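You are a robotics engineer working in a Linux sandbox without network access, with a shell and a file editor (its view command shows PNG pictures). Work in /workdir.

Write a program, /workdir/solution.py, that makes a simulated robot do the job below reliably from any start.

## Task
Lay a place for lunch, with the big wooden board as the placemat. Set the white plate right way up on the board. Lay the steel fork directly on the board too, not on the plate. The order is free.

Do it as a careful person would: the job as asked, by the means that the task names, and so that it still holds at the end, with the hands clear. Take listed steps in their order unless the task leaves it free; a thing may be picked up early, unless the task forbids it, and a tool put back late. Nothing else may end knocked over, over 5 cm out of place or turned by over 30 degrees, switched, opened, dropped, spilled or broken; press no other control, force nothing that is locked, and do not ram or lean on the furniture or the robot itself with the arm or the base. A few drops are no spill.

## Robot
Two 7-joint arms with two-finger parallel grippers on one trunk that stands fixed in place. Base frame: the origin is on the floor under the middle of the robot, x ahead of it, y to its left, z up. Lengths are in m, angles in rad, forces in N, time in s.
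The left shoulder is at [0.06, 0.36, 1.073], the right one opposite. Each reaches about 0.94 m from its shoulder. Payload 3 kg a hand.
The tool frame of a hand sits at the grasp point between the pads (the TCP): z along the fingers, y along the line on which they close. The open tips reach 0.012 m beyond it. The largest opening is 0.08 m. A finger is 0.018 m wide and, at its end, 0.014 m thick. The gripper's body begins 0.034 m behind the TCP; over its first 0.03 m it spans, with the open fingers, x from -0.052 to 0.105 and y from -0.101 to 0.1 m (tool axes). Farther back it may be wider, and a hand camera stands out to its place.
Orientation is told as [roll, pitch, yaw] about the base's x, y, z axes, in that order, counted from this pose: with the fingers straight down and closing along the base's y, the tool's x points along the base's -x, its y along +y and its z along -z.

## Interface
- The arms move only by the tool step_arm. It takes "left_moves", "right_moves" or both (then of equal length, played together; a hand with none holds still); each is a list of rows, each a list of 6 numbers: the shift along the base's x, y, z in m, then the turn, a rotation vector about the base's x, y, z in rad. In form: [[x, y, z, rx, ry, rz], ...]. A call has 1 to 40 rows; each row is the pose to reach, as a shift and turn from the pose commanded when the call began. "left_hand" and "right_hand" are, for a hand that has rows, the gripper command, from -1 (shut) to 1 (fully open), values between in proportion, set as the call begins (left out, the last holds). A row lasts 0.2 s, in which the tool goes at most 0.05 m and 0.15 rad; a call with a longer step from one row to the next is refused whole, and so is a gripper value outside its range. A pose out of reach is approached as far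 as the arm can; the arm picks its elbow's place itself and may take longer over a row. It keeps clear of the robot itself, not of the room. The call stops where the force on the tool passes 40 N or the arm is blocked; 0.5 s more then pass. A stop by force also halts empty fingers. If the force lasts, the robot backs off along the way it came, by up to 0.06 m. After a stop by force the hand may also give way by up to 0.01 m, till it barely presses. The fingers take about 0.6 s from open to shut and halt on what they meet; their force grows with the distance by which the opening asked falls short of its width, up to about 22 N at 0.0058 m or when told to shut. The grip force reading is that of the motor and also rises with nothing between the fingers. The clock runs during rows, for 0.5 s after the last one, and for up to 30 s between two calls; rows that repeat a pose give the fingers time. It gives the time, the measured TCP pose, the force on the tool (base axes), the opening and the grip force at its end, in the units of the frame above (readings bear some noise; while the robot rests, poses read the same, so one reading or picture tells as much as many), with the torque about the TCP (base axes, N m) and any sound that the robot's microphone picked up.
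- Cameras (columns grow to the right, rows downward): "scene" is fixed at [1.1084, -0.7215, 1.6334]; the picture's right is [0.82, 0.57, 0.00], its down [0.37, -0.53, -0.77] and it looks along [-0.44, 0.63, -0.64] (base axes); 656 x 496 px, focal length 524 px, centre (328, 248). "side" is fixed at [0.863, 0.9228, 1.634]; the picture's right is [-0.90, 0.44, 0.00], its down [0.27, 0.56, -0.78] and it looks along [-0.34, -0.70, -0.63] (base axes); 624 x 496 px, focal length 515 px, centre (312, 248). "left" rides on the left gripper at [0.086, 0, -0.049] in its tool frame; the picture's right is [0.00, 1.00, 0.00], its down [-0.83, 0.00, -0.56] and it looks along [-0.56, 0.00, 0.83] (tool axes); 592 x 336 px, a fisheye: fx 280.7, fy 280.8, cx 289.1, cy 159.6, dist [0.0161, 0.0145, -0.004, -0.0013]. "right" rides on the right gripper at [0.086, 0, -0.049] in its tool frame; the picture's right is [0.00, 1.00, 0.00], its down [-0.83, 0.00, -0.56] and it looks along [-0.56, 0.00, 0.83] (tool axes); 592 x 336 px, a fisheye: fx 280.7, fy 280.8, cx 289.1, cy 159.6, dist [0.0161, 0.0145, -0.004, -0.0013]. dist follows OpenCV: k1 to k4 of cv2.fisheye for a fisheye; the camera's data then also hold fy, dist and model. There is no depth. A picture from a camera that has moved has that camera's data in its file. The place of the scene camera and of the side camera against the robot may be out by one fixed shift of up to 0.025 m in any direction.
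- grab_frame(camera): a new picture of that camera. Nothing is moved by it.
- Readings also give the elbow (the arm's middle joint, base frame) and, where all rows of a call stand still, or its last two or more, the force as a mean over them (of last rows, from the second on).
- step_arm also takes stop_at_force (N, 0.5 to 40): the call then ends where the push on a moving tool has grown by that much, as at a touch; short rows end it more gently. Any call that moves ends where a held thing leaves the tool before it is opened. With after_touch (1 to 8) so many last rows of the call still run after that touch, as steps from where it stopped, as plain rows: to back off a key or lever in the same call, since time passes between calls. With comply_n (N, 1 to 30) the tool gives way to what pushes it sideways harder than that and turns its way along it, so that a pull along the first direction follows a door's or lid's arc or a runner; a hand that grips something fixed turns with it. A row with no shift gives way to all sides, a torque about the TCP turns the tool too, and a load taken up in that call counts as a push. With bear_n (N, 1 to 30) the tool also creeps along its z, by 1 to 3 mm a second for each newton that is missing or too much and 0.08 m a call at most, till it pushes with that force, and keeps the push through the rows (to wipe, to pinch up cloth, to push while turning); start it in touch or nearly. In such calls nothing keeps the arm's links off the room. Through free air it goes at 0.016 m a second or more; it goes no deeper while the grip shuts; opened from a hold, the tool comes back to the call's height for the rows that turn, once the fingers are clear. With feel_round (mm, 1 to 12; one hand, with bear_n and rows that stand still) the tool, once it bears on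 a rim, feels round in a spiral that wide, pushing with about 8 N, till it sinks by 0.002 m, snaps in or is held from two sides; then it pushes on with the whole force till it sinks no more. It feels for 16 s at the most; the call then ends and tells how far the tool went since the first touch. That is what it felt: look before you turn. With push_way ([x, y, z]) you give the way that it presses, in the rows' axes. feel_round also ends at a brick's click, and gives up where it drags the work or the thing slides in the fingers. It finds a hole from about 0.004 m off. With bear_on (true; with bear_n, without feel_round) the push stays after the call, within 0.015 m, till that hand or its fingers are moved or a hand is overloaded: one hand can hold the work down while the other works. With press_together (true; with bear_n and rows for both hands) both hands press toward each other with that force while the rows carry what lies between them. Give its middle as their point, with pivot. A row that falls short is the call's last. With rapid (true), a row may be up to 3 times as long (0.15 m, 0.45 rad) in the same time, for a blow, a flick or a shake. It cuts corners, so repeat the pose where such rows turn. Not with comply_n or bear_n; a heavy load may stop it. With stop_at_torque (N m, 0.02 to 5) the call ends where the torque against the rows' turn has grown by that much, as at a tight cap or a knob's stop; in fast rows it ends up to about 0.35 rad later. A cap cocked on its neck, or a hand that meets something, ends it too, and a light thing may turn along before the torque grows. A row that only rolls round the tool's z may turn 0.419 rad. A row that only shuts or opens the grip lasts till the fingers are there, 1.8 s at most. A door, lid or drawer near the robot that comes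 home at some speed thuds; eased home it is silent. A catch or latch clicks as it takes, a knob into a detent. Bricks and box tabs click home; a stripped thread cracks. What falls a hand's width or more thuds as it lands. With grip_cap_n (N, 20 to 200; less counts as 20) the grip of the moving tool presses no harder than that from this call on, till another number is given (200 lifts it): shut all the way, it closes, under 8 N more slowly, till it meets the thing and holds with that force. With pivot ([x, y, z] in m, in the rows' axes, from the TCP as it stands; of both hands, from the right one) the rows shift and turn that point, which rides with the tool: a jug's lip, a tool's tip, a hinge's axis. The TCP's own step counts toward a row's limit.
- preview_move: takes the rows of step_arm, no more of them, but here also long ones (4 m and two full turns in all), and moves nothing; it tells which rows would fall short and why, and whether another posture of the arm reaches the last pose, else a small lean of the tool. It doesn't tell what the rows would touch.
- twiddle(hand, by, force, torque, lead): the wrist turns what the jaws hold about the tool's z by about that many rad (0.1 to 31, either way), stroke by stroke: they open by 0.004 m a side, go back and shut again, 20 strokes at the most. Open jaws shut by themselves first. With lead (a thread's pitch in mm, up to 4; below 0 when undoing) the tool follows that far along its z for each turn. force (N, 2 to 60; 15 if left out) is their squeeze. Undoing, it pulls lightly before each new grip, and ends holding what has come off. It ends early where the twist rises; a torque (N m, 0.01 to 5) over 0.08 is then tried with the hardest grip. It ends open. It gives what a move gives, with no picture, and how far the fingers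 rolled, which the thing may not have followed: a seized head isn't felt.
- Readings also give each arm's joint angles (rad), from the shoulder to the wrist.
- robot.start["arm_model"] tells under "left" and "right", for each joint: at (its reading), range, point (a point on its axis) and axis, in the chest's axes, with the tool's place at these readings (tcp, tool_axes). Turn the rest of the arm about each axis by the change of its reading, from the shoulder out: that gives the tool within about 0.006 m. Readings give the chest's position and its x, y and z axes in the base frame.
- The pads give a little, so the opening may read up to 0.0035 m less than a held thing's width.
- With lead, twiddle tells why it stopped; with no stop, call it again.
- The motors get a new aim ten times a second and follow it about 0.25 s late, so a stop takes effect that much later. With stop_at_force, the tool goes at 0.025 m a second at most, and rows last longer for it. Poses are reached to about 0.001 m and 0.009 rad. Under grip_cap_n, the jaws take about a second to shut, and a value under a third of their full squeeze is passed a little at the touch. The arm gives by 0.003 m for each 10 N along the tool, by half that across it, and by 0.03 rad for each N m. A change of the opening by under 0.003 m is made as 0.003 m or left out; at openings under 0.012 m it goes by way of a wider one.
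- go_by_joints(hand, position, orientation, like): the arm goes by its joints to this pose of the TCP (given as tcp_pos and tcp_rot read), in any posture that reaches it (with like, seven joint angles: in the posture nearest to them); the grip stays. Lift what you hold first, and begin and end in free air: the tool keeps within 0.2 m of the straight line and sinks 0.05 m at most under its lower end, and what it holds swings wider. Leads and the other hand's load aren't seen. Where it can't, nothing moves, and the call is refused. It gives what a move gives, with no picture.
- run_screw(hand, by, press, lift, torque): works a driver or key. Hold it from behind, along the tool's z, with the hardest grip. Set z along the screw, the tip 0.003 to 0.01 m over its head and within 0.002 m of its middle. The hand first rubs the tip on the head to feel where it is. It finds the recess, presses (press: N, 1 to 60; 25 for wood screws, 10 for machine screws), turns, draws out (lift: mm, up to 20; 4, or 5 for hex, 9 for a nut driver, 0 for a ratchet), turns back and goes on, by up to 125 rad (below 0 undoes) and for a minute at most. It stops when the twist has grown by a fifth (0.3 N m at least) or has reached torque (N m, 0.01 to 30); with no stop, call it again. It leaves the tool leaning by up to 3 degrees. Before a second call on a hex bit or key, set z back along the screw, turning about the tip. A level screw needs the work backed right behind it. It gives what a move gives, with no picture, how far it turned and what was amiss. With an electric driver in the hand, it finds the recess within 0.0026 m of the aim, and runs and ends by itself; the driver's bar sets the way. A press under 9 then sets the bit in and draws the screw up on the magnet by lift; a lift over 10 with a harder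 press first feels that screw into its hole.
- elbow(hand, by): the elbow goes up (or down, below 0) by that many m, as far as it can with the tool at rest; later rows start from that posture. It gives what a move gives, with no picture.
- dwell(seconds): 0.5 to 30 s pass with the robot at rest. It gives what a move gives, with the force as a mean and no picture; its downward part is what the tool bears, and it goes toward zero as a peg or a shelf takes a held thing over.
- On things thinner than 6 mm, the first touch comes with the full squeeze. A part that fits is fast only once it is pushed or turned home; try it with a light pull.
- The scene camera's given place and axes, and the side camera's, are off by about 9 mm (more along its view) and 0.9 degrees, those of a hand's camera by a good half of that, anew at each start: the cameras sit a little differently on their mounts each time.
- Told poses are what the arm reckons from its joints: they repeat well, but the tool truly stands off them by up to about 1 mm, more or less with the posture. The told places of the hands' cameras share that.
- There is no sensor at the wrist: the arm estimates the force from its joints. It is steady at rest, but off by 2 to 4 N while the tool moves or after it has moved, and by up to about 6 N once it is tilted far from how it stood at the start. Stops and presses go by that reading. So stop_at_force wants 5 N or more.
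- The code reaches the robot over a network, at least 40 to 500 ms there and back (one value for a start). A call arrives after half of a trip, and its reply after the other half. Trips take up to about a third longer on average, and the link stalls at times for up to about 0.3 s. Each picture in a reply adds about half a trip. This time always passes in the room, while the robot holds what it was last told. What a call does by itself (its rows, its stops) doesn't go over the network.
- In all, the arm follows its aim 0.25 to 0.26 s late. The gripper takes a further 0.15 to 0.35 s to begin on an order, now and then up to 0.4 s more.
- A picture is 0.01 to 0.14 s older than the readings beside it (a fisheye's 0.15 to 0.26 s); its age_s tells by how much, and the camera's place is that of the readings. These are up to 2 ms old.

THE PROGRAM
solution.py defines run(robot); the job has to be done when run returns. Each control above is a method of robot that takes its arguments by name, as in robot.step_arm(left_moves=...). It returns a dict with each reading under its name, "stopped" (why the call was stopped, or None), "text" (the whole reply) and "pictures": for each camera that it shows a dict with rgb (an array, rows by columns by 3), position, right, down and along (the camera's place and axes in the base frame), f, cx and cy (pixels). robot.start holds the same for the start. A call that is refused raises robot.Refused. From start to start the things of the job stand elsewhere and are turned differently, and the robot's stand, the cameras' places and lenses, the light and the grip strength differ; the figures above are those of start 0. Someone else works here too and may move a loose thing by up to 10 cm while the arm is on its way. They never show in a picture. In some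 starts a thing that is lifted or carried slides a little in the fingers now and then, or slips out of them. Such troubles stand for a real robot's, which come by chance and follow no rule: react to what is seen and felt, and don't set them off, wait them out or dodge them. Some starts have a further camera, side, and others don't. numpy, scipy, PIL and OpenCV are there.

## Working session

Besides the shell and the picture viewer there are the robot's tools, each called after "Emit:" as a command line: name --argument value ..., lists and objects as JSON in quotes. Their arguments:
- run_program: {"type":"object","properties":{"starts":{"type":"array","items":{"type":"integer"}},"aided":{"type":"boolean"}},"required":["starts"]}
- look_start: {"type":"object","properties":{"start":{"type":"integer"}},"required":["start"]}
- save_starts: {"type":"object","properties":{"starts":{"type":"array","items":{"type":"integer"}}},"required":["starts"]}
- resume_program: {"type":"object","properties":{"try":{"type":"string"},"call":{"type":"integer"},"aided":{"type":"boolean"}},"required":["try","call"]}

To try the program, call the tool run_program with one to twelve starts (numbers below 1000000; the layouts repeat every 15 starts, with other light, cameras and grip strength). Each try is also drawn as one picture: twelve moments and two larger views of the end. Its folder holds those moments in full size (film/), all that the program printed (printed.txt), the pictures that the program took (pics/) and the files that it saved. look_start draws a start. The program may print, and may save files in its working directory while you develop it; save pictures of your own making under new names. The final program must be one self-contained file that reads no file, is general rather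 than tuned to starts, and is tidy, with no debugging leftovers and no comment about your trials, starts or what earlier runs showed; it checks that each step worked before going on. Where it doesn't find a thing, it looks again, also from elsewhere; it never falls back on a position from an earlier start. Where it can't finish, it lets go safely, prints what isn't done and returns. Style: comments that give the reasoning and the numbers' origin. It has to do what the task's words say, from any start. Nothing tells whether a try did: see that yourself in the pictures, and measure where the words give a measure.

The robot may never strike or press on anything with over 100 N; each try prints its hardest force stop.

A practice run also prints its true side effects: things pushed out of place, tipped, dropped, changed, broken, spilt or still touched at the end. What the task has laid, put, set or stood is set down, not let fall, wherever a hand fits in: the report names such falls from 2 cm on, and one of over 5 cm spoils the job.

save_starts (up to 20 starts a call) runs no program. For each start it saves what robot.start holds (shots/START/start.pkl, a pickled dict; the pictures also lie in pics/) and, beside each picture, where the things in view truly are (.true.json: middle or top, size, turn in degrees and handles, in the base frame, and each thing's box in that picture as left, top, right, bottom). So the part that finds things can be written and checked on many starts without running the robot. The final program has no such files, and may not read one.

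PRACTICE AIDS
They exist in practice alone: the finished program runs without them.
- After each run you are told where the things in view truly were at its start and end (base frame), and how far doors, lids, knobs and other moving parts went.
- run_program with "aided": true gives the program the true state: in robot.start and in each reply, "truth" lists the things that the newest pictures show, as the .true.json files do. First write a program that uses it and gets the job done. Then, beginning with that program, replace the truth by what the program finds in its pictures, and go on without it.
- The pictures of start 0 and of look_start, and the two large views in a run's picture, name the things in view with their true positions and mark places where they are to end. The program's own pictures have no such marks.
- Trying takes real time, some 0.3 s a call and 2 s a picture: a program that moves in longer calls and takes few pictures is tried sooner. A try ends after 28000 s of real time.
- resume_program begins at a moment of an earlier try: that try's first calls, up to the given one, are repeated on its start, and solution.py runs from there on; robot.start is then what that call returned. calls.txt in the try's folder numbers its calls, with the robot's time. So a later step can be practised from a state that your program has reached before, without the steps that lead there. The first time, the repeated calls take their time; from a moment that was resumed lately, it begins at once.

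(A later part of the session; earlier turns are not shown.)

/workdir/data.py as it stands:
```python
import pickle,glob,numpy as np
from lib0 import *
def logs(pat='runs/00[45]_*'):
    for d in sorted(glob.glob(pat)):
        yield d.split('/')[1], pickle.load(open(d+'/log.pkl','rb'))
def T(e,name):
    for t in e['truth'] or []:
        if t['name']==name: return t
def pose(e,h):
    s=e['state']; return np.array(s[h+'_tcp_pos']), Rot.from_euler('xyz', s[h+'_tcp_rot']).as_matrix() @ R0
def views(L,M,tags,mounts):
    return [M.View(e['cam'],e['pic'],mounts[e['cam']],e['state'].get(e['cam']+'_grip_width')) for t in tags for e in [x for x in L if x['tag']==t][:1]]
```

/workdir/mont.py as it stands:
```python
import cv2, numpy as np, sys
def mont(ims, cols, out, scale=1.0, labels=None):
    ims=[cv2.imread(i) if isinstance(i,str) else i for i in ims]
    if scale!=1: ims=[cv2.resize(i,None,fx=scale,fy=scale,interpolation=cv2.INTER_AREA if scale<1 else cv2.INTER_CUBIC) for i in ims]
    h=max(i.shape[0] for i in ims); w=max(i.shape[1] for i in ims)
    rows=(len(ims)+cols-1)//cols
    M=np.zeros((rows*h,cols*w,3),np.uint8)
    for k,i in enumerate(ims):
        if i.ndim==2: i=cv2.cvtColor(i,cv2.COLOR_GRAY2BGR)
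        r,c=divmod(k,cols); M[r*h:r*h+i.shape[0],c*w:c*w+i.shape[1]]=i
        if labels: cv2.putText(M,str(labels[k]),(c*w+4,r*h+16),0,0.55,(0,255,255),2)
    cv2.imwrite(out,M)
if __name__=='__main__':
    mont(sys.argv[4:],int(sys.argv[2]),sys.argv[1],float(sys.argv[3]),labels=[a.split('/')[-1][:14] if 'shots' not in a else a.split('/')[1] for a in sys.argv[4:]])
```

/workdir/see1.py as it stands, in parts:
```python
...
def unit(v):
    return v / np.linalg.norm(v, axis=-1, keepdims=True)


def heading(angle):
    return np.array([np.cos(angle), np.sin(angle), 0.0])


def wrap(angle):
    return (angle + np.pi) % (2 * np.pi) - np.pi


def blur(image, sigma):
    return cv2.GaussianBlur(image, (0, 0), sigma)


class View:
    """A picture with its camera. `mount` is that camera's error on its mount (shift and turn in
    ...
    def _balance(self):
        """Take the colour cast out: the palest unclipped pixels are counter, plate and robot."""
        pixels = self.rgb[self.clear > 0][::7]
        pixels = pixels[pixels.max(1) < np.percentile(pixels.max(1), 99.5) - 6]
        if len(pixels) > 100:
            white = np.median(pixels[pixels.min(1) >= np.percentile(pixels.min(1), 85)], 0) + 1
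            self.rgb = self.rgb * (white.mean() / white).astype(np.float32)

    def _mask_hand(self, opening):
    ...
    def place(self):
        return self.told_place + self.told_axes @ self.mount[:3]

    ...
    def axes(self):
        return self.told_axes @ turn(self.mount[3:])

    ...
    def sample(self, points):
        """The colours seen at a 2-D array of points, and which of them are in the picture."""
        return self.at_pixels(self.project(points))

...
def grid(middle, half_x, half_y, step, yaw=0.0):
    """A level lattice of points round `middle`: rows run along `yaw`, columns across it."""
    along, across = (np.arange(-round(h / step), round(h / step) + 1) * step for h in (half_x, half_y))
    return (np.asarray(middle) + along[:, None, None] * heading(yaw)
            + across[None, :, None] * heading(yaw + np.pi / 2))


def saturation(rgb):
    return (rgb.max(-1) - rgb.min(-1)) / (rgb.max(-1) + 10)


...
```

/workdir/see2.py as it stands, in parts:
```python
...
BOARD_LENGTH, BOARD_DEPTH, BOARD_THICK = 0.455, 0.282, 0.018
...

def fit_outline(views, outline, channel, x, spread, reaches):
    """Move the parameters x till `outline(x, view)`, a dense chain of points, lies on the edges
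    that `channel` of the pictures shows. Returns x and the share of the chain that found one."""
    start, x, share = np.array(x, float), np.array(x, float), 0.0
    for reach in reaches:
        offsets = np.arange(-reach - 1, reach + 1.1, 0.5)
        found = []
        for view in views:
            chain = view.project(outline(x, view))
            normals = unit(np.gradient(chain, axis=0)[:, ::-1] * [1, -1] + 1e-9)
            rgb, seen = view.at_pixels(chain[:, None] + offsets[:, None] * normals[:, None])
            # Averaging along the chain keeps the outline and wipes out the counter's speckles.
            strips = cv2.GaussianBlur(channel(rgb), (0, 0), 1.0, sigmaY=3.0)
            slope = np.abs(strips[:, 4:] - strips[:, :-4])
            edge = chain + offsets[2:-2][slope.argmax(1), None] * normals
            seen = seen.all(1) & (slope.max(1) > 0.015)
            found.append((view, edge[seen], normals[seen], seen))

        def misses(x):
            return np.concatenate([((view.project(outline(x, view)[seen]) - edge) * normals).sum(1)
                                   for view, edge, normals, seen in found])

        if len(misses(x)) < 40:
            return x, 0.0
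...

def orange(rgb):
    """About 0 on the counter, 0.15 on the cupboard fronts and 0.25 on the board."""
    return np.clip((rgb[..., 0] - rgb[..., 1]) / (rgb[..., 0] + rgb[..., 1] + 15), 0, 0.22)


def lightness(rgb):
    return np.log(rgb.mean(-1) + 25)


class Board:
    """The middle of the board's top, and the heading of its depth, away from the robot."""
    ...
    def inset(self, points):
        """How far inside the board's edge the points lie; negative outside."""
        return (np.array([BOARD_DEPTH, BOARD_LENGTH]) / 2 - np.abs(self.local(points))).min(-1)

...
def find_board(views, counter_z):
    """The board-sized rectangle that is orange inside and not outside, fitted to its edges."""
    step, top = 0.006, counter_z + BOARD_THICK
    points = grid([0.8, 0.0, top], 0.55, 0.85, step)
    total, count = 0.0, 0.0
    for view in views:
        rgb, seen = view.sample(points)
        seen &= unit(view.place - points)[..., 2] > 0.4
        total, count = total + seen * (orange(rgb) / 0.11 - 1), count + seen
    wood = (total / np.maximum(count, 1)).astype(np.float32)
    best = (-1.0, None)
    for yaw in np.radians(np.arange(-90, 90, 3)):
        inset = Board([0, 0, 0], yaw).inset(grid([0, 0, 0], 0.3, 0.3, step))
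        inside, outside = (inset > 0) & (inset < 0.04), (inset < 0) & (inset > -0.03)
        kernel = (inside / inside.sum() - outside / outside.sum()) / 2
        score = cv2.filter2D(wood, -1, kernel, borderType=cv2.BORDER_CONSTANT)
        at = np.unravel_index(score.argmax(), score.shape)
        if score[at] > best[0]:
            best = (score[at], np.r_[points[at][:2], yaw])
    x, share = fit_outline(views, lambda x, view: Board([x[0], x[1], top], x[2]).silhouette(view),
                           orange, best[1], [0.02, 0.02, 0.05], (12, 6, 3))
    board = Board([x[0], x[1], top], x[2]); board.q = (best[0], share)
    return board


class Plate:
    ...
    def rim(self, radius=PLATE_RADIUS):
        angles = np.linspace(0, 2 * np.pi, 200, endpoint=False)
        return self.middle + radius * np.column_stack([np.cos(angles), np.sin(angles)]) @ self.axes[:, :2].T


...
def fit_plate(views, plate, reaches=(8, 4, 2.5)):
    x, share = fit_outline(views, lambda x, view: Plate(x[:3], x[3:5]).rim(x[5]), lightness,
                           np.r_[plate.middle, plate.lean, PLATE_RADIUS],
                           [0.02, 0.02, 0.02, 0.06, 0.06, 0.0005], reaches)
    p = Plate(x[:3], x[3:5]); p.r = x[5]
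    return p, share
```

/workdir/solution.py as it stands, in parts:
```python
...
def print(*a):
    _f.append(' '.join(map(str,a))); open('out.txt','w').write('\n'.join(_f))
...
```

View /workdir/tmp/a.png

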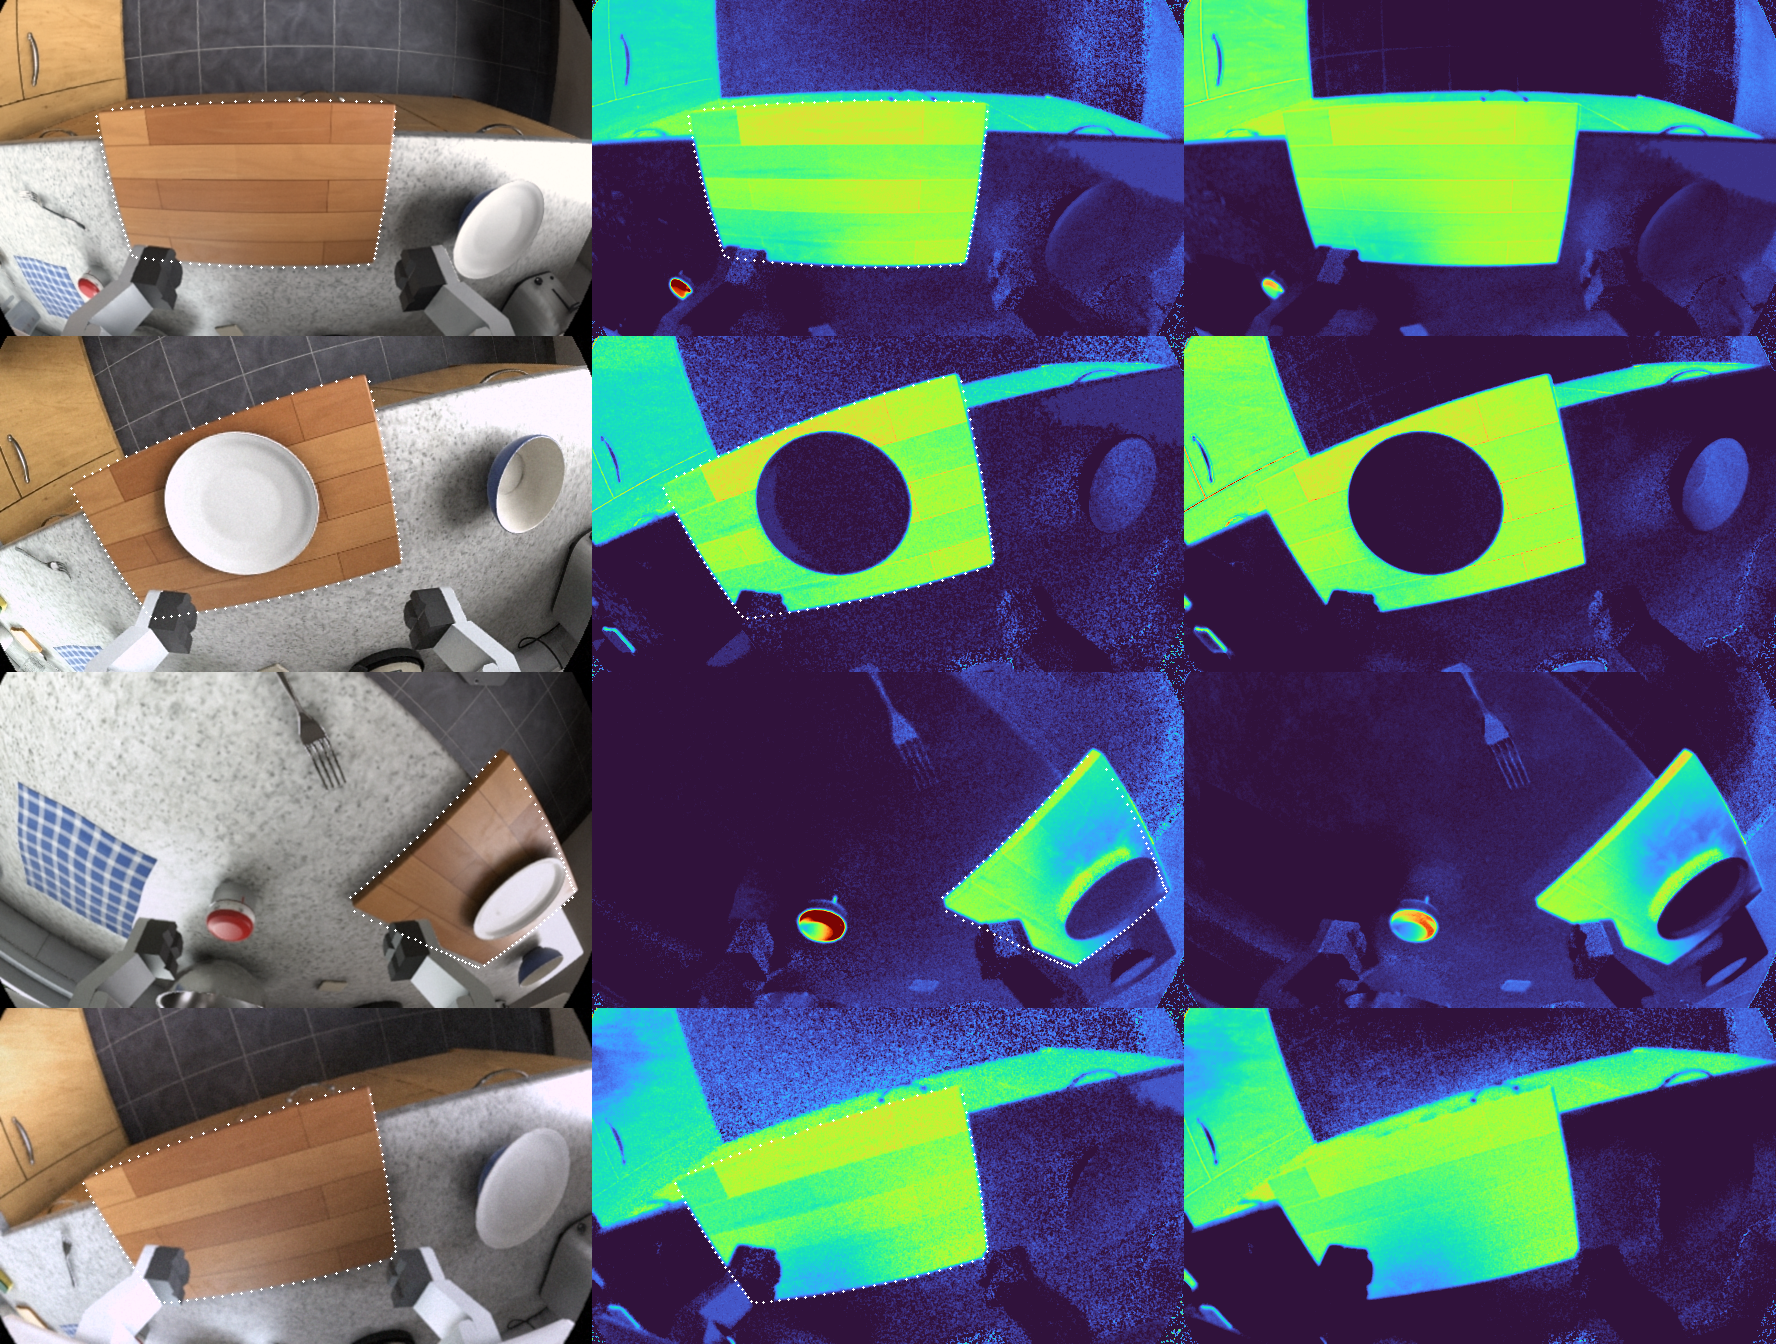

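```bash
cd /workdir; python3 - <<'E'
s=open('see1.py').read()
s=s.replace('''        if len(pixels) > 100:
            white = np.median(pixels[pixels.min(1) >= np.percentile(pixels.min(1), 85)], 0) + 1
            self.rgb = self.rgb * (white.mean() / white).astype(np.float32)
''','''        if len(pixels) > 100:
            white = np.median(pixels[pixels.min(1) >= np.percentile(pixels.min(1), 85)], 0) + 1
            self.rgb = self.rgb * (200 / white).astype(np.float32)
''')
open('see1.py','w').write(s)
s=open('see2.py').read()
a=s.index('def orange'); b=s.index('def lightness')
s=s[:a]+'''def woodness(rgb):
    """1 on wood, 0 on grey things: the board's red exceeds its blue by over half of their mean."""
    return np.clip((rgb[..., 0] - rgb[..., 2]) / (rgb[..., 0] + rgb[..., 2] + 15) / 0.22 - 0.2, 0, 1)


def paleness(rgb):
    """1 on the counter and the plate, shaded or not; 0 on wood, colours and the dark floor."""
    return np.clip((0.5 - saturation(rgb)) / 0.35, 0, 1) * np.clip((rgb.mean(-1) - 60) / 35, 0, 1)


'''+s[b:]
s=s.replace("def fit_outline(views, outline, channel, x, spread, reaches):","def fit_outline(views, outline, channel, contrast, x, spread, reaches):").replace("slope.max(1) > 0.015","slope.max(1) > contrast")
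s=s.replace(".rim(x[5]), lightness,",".rim(x[5]), lightness, 0.015,").replace("orange, best[1]","paleness, 0.2, best[1]")
s=s.replace('''        total, count = total + seen * (orange(rgb) / 0.11 - 1), count + seen
    wood = (total / np.maximum(count, 1)).astype(np.float32)
''','''        total, count = total + seen * np.array([woodness(rgb), paleness(rgb)]), count + seen
    wood, pale = (total / np.maximum(count, 1)).astype(np.float32)
''')
s=s.replace('''        kernel = (inside / inside.sum() - outside / outside.sum()) / 2
        score = cv2.filter2D(wood, -1, kernel, borderType=cv2.BORDER_CONSTANT)
''','''        score = (cv2.filter2D(wood, -1, inside / inside.sum())
                 + cv2.filter2D(pale - wood, -1, outside / outside.sum()))
''')
s+='''

# The fork, measured in close pictures. Along it from its middle towards the tines (m): the
# half width, and the height of its top over what it lies on.
FORK_ALONG = np.array([-0.097, -0.055, -0.027, 0.012, 0.022, 0.042, 0.055, 0.075, 0.097])
FORK_HALF = np.array([0.005, 0.0052, 0.004, 0.0026, 0.0035, 0.012, 0.0122, 0.012, 0.011])
FORK_HIGH = np.array([0.003, 0.006, 0.008, 0.010, 0.009, 0.003, 0.003, 0.008, 0.021])
TINE_PITCH = 0.0068


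def edge_field(rgb, seen, sigma):
    """Edge directions as doubled angles, so that both polarities count and speckles cancel.
    The two parts have length 1 on a clean edge and fade out on faint ones."""
    gy, gx = np.gradient(blur(np.log(rgb + 25), 0.8), axis=(0, 1))
    xx, yy, xy = (blur((a * b).mean(2), sigma) for a, b in ((gx, gx), (gy, gy), (gx, gy)))
    strength = xx + yy + 0.012 ** 2
    return (xx - yy) / strength * seen, 2 * xy / strength * seen


def fork_parts(s, t):
    """Masks over (along, across) coordinates: handle, neck, the head's two sides, surroundings."""
    beyond = np.abs(t) - np.interp(s, FORK_ALONG, FORK_HALF)
    body = (beyond < 0.001) & (np.abs(s) < 0.095)
    head = body & (s > 0.05) & (np.abs(t) > 0.002)
    parts = [body & (s < -0.04), body & (s >= -0.04) & (s < 0.02), head & (t > 0), head & (t < 0),
             ((beyond > 0.005) & (beyond < 0.014) & (np.abs(s) < 0.1))
             | ((s < -0.104) & (s > -0.13) & (beyond < 0.014))]
    return [(part / part.sum()).astype(np.float32) for part in parts]


def fork_candidates(view, floor):
    step = 0.00125
    points = grid(np.r_[view.place[:2] + (view.place[2] - floor.counter_z) * view.axes[:2, 2], floor.counter_z + 0.008],
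                  0.3, 0.3, step)
    points[..., 2] = floor.height(points) + 0.008
    rgb, seen = view.sample(points)
    seen &= unit(view.place - points)[..., 2] > 0.4
    field = [cv2.resize(blur(part, 0.7), None, None, 0.5, 0.5, cv2.INTER_AREA) for part in edge_field(rgb, seen, 1.3)]
    ground = cv2.resize(np.maximum(paleness(rgb), points[..., 2] > floor.counter_z + 0.02) + 0.6 * ~seen, field[0].shape[::-1], interpolation=cv2.INTER_AREA)
    ground = np.minimum(ground, 1).astype(np.float32)
    offsets = grid([0, 0, 0], 0.135, 0.135, 2 * step)
    found = []
    for yaw in np.radians(np.arange(0, 360, 3)):
        parts = fork_parts(offsets @ heading(yaw), offsets @ heading(yaw + np.pi / 2))
        lengthwise = field[0] * np.float32(np.cos(2 * yaw)) - field[1] * np.float32(np.sin(2 * yaw))
        *body, around = (cv2.filter2D(lengthwise, -1, part, borderType=cv2.BORDER_CONSTANT) for part in parts)
        score = (np.mean(body, 0) + np.min(body, 0)) / 2 - np.maximum(around, 0)
        score *= cv2.filter2D(ground, -1, parts[-1]) > 0.5
        i, j = np.unravel_index(score.argmax(), score.shape)
        found.append((float(score[i, j]), points[2 * i, 2 * j, :2] + step / 2, yaw))
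    found.sort(key=lambda c: -c[0])
    kept = []
    for c in found:
        if all(np.linalg.norm(c[1] - k[1]) > 0.03 or abs(wrap(c[2] - k[2])) > 0.3 for k in kept):
            kept.append(c)
    return kept[:5]


class Floor:
    def __init__(self, counter_z, board):
        self.counter_z, self.board = counter_z, board

    def height(self, points):
        return self.counter_z + BOARD_THICK * np.clip(self.board.inset(points) / 0.01 + 1, 0, 1)
'''
open('see2.py','w').write(s)
E
cat > t3.py <<'E'
from data import *
import see2 as M, time
np.set_printoptions(precision=0)
o=''
for s in range(20):
    S=pickle.load(open(f'shots/{s}/start.pkl','rb')); import json
    B=[t for t in json.load(open(f'shots/{s}/pics/000_scene.true.json'))['things'] if 'board' in t['name']][0]['centre']
    for c in('scene','side'):
        b=M.find_board([M.View(c,S['pictures'][c],np.zeros(6))],0.91); o+=f'{np.linalg.norm((b.middle-B)[:2])*1000:.0f}/{b.q[0]:.2f}/{b.q[1]:.1f} '
print(o)
mm=pickle.load(open('tmp/mounts.pkl','rb'))
for n,L in logs():
    o=n[-3:]; B=np.array(T(L[1],'large chopping board')['centre'])
    for tags in(('board',),('f_first' if n>'005' else 'f_over',),('board2',)):
        b=M.find_board(views(L,M,tags,mm[n]),0.91); o+=f' |{(b.middle-B)[:2]*1000} {np.degrees(b.yaw):.1f} {b.q[0]:.2f} {b.q[1]:.2f}'
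    print(o)
E
cat > t4.py <<'E'
from data import *
import see2 as M, time
mm=pickle.load(open('tmp/mounts.pkl','rb'))
for n,L in logs():
    o=n[-3:]; B=np.array(T(L[1],'large chopping board')['centre']); fl=M.Floor(0.91,M.Board([B[0],B[1],0.928],0))
    for t in('f_first','f_over','f_top','f_done'):
        for e in [e for e in L if e['tag']==t][:1]:
            f=T(e,'fork'); v=views(L,M,[t],mm[n])[0]; t0=time.time()
            C=M.fork_candidates(v,fl); good=[f and np.linalg.norm(c[1]-f['centre'][:2])<0.025 and abs(M.wrap(c[2]-np.radians(f['yaw'])))<0.15 for c in C]
            o+=f" {t[2:]} {max([c[0] for c,g in zip(C,good) if g],default=0):.2f}/{max([c[0] for c,g in zip(C,good) if not g],default=0):.2f}"
    print(o,'%.1fs'%(time.time()-t0))
E
export OMP_NUM_THREADS=1; python3 t3.py > tmp/o3 & python3 t4.py; wait; cat tmp/o3
```

```text
100 over 0.00/0.76 top 0.50/0.61 done 0.46/0.66 1.8s
101 over 0.65/0.78 top 0.57/0.50 done 0.45/0.65 1.8s
102 over 0.00/0.69 top 0.00/0.48 done 0.00/0.66 1.9s
103 over 0.00/0.69 top 0.48/0.55 done 0.46/0.59 1.9s
104 over 0.53/0.69 top 0.56/0.54 done 0.53/0.61 1.8s
105 over 0.58/0.67 top 0.55/0.60 done 0.66/0.58 1.9s
106 first 0.00/0.73 over 0.54/0.68 top 0.50/0.46 done 0.56/0.63 1.8s
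107 first 0.00/0.72 over 0.00/0.68 top 0.57/0.49 done 0.00/0.60 1.8s
108 first 0.00/0.73 over 0.00/0.68 top 0.63/0.58 done 0.49/0.61 1.8s
109 first 0.00/0.68 over 0.61/0.70 top 0.47/0.49 done 0.00/0.58 1.8s
110 first 0.61/0.70 over 0.64/0.68 top 0.46/0.50 done 0.49/0.66 1.7s
111 first 0.00/0.67 over 0.00/0.71 top 0.58/0.56 done 0.00/0.60 1.8s
112 first 0.00/0.67 over 0.53/0.66 top 0.54/0.46 done 0.48/0.63 1.8s
113 first 0.00/0.70 over 0.00/0.65 top 0.00/0.60 done 0.00/0.52 1.8s
114 first 0.00/0.63 over 0.00/0.68 top 0.44/0.53 done 0.00/0.61 1.8s
115 first 0.00/0.71 over 0.00/0.68 top 0.62/0.62 done 0.51/0.68 1.8s
116 first 0.70/0.71 over 0.60/0.69 top 0.53/0.48 done 0.44/0.60 1.9s
117 first 0.00/0.71 over 0.00/0.66 top 0.00/0.53 done 0.00/0.58 1.9s
16/1.13/0.7 7/1.04/1.0 17/1.37/0.9 22/1.09/1.0 17/1.45/0.8 13/1.22/1.0 23/1.36/0.7 532/1.00/0.5 16/1.14/0.5 6/1.44/1.0 16/1.49/0.6 17/1.29/1.0 9/1.34/0.7 23/1.45/1.0 36/1.48/0.8 18/1.10/1.0 19/1.31/1.0 24/1.47/0.9 20/1.30/1.0 3/1.19/1.0 14/1.32/0.7 587/1.01/0.9 15/1.08/0.7 6/1.37/1.0 16/1.16/0.7 17/1.06/1.0 32/1.36/0.8 16/1.25/1.0 27/1.18/0.7 8/1.21/1.0 8/1.56/1.0 6/1.28/1.0 11/1.52/0.6 9/1.32/1.0 43/1.31/1.0 33/1.48/0.7 11/1.08/0.7 27/1.69/1.0 612/1.03/0.7 35/1.31/0.9 
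100 |[-4. -2.] -0.2 0.97 0.70 |[-8.  6.] -0.2 1.18 1.00 |[-5. -2.] -0.6 0.94 0.69
101 |[-4. -3.] -0.2 1.04 0.74 |[-2. -0.] -0.0 1.23 0.73 |[-4. -2.] -0.3 1.01 0.72
102 |[-5. -2.] -0.1 1.10 0.69 |[0. 2.] -0.1 1.18 1.00 |[-5. -3.] -0.5 1.06 0.68
103 |[-5. -1.] -0.1 1.05 0.72 |[-3.  0.] 0.5 1.32 0.97 |[-6. -2.] -0.3 1.02 0.70
104 |[-23.  -2.] 0.2 1.18 0.72 |[ -2. -10.] -0.0 1.15 0.68 |[-4. -2.] 0.2 1.03 0.80
105 |[-5. -1.] -0.3 1.08 0.69 |[-3.  3.] -0.0 1.11 0.79 |[-4. -2.] -0.3 1.02 0.70
106 |[-2. -2.] 0.0 1.18 0.71 |[-1. -1.] 0.2 1.52 0.86 |[-2. -2.] 0.1 1.18 0.75
107 |[-2. -3.] -0.0 1.09 0.74 |[-1. -1.] -0.1 1.24 0.99 |[-3. -3.] -0.1 1.06 0.74
108 |[-0. -3.] 0.5 1.12 1.00 |[-7. -1.] 0.3 1.33 0.62 |[-2. -3.] 0.5 1.12 0.66
109 |[-4. -1.] -0.0 1.15 0.76 |[-4.  1.] 0.6 1.50 0.76 |[-4.  0.] -0.1 1.08 0.75
110 |[-4. -1.] -0.1 1.13 0.72 |[-2.  0.] -0.5 1.35 0.87 |[-3. -1.] -0.1 1.13 0.71
111 |[-3. -1.] 0.1 1.11 0.77 |[1. 2.] 0.1 1.45 1.00 |[-5. -1.] 0.1 1.07 0.77
112 |[-3. -0.] -0.2 1.14 0.74 |[-2.  2.] -0.1 1.29 0.94 |[-4. -0.] -0.3 1.13 0.68
113 |[ 1. -1.] 0.2 1.20 0.65 |[-1.  2.] -0.2 1.24 1.00 |[-2. -0.] -0.0 1.00 0.72
114 |[-6. -1.] -0.8 0.82 0.69 |[-0.  2.] -0.4 1.09 0.95 |[132. 283.] 15.0 0.83 0.00
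115 |[-4. -1.] 0.1 1.11 0.78 |[-3.  3.] 0.6 1.24 0.76 |[-4. -2.] -0.1 1.06 0.76
116 |[-2. -1.] 0.1 1.12 0.73 |[-1.  2.] 0.2 1.33 0.96 |[-2. -1.] -0.1 1.07 0.78
117 |[-4. -3.] -0.0 1.07 0.69 |[1. 2.] -0.6 1.26 1.00 |[-2. -2.] 0.1 1.00 0.72
```

```bash
cd /workdir; cat > t5.py <<'E'
from data import *
import see2 as M, cv2
from mont import mont
mm=pickle.load(open('tmp/mounts.pkl','rb')); ims=[]
for n,L in logs():
    for k,t in(('103','f_over'),('107','f_first'),('111','f_over'),('109','f_done')):
        if n[-3:]!=k: continue
        v=views(L,M,[t],mm[n])[0]; B=np.array(T(L[1],'large chopping board')['centre']); fl=M.Floor(0.91,M.Board([B[0],B[1],0.928],0))
        pts=M.grid(np.r_[v.place[:2]+(v.place[2]-0.91)*v.axes[:2,2],0.918],0.3,0.3,0.00125); pts[...,2]=fl.height(pts)+0.008
        rgb,seen=v.sample(pts); seen&=M.unit(v.place-pts)[...,2]>0.4
        im=np.clip(rgb*(0.5+0.5*seen[...,None]),0,255).astype(np.uint8)[...,::-1].copy()
        a,b=M.edge_field(rgb,seen,1.3)
        hsv=np.dstack([(np.arctan2(b,a)%(2*np.pi))*90/np.pi,255+0*a,np.hypot(a,b)*255]).astype(np.uint8)
        for c in M.fork_candidates(v,fl):
            q=[((c[1]+s*M.heading(c[2])[:2]-pts[0,0,:2])/0.00125)[::-1].astype(int) for s in(-0.097,0.097)]
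            cv2.arrowedLine(im,tuple(q[0]),tuple(q[1]),(0,0,255),1); cv2.putText(im,'%.2f'%c[0],tuple(q[0]),0,0.4,(0,255,0))
        ims+=[im,cv2.cvtColor(hsv,cv2.COLOR_HSV2BGR)]
mont(ims,4,'tmp/a.png')
E
python3 t5.py
```

```text
(no output)
```

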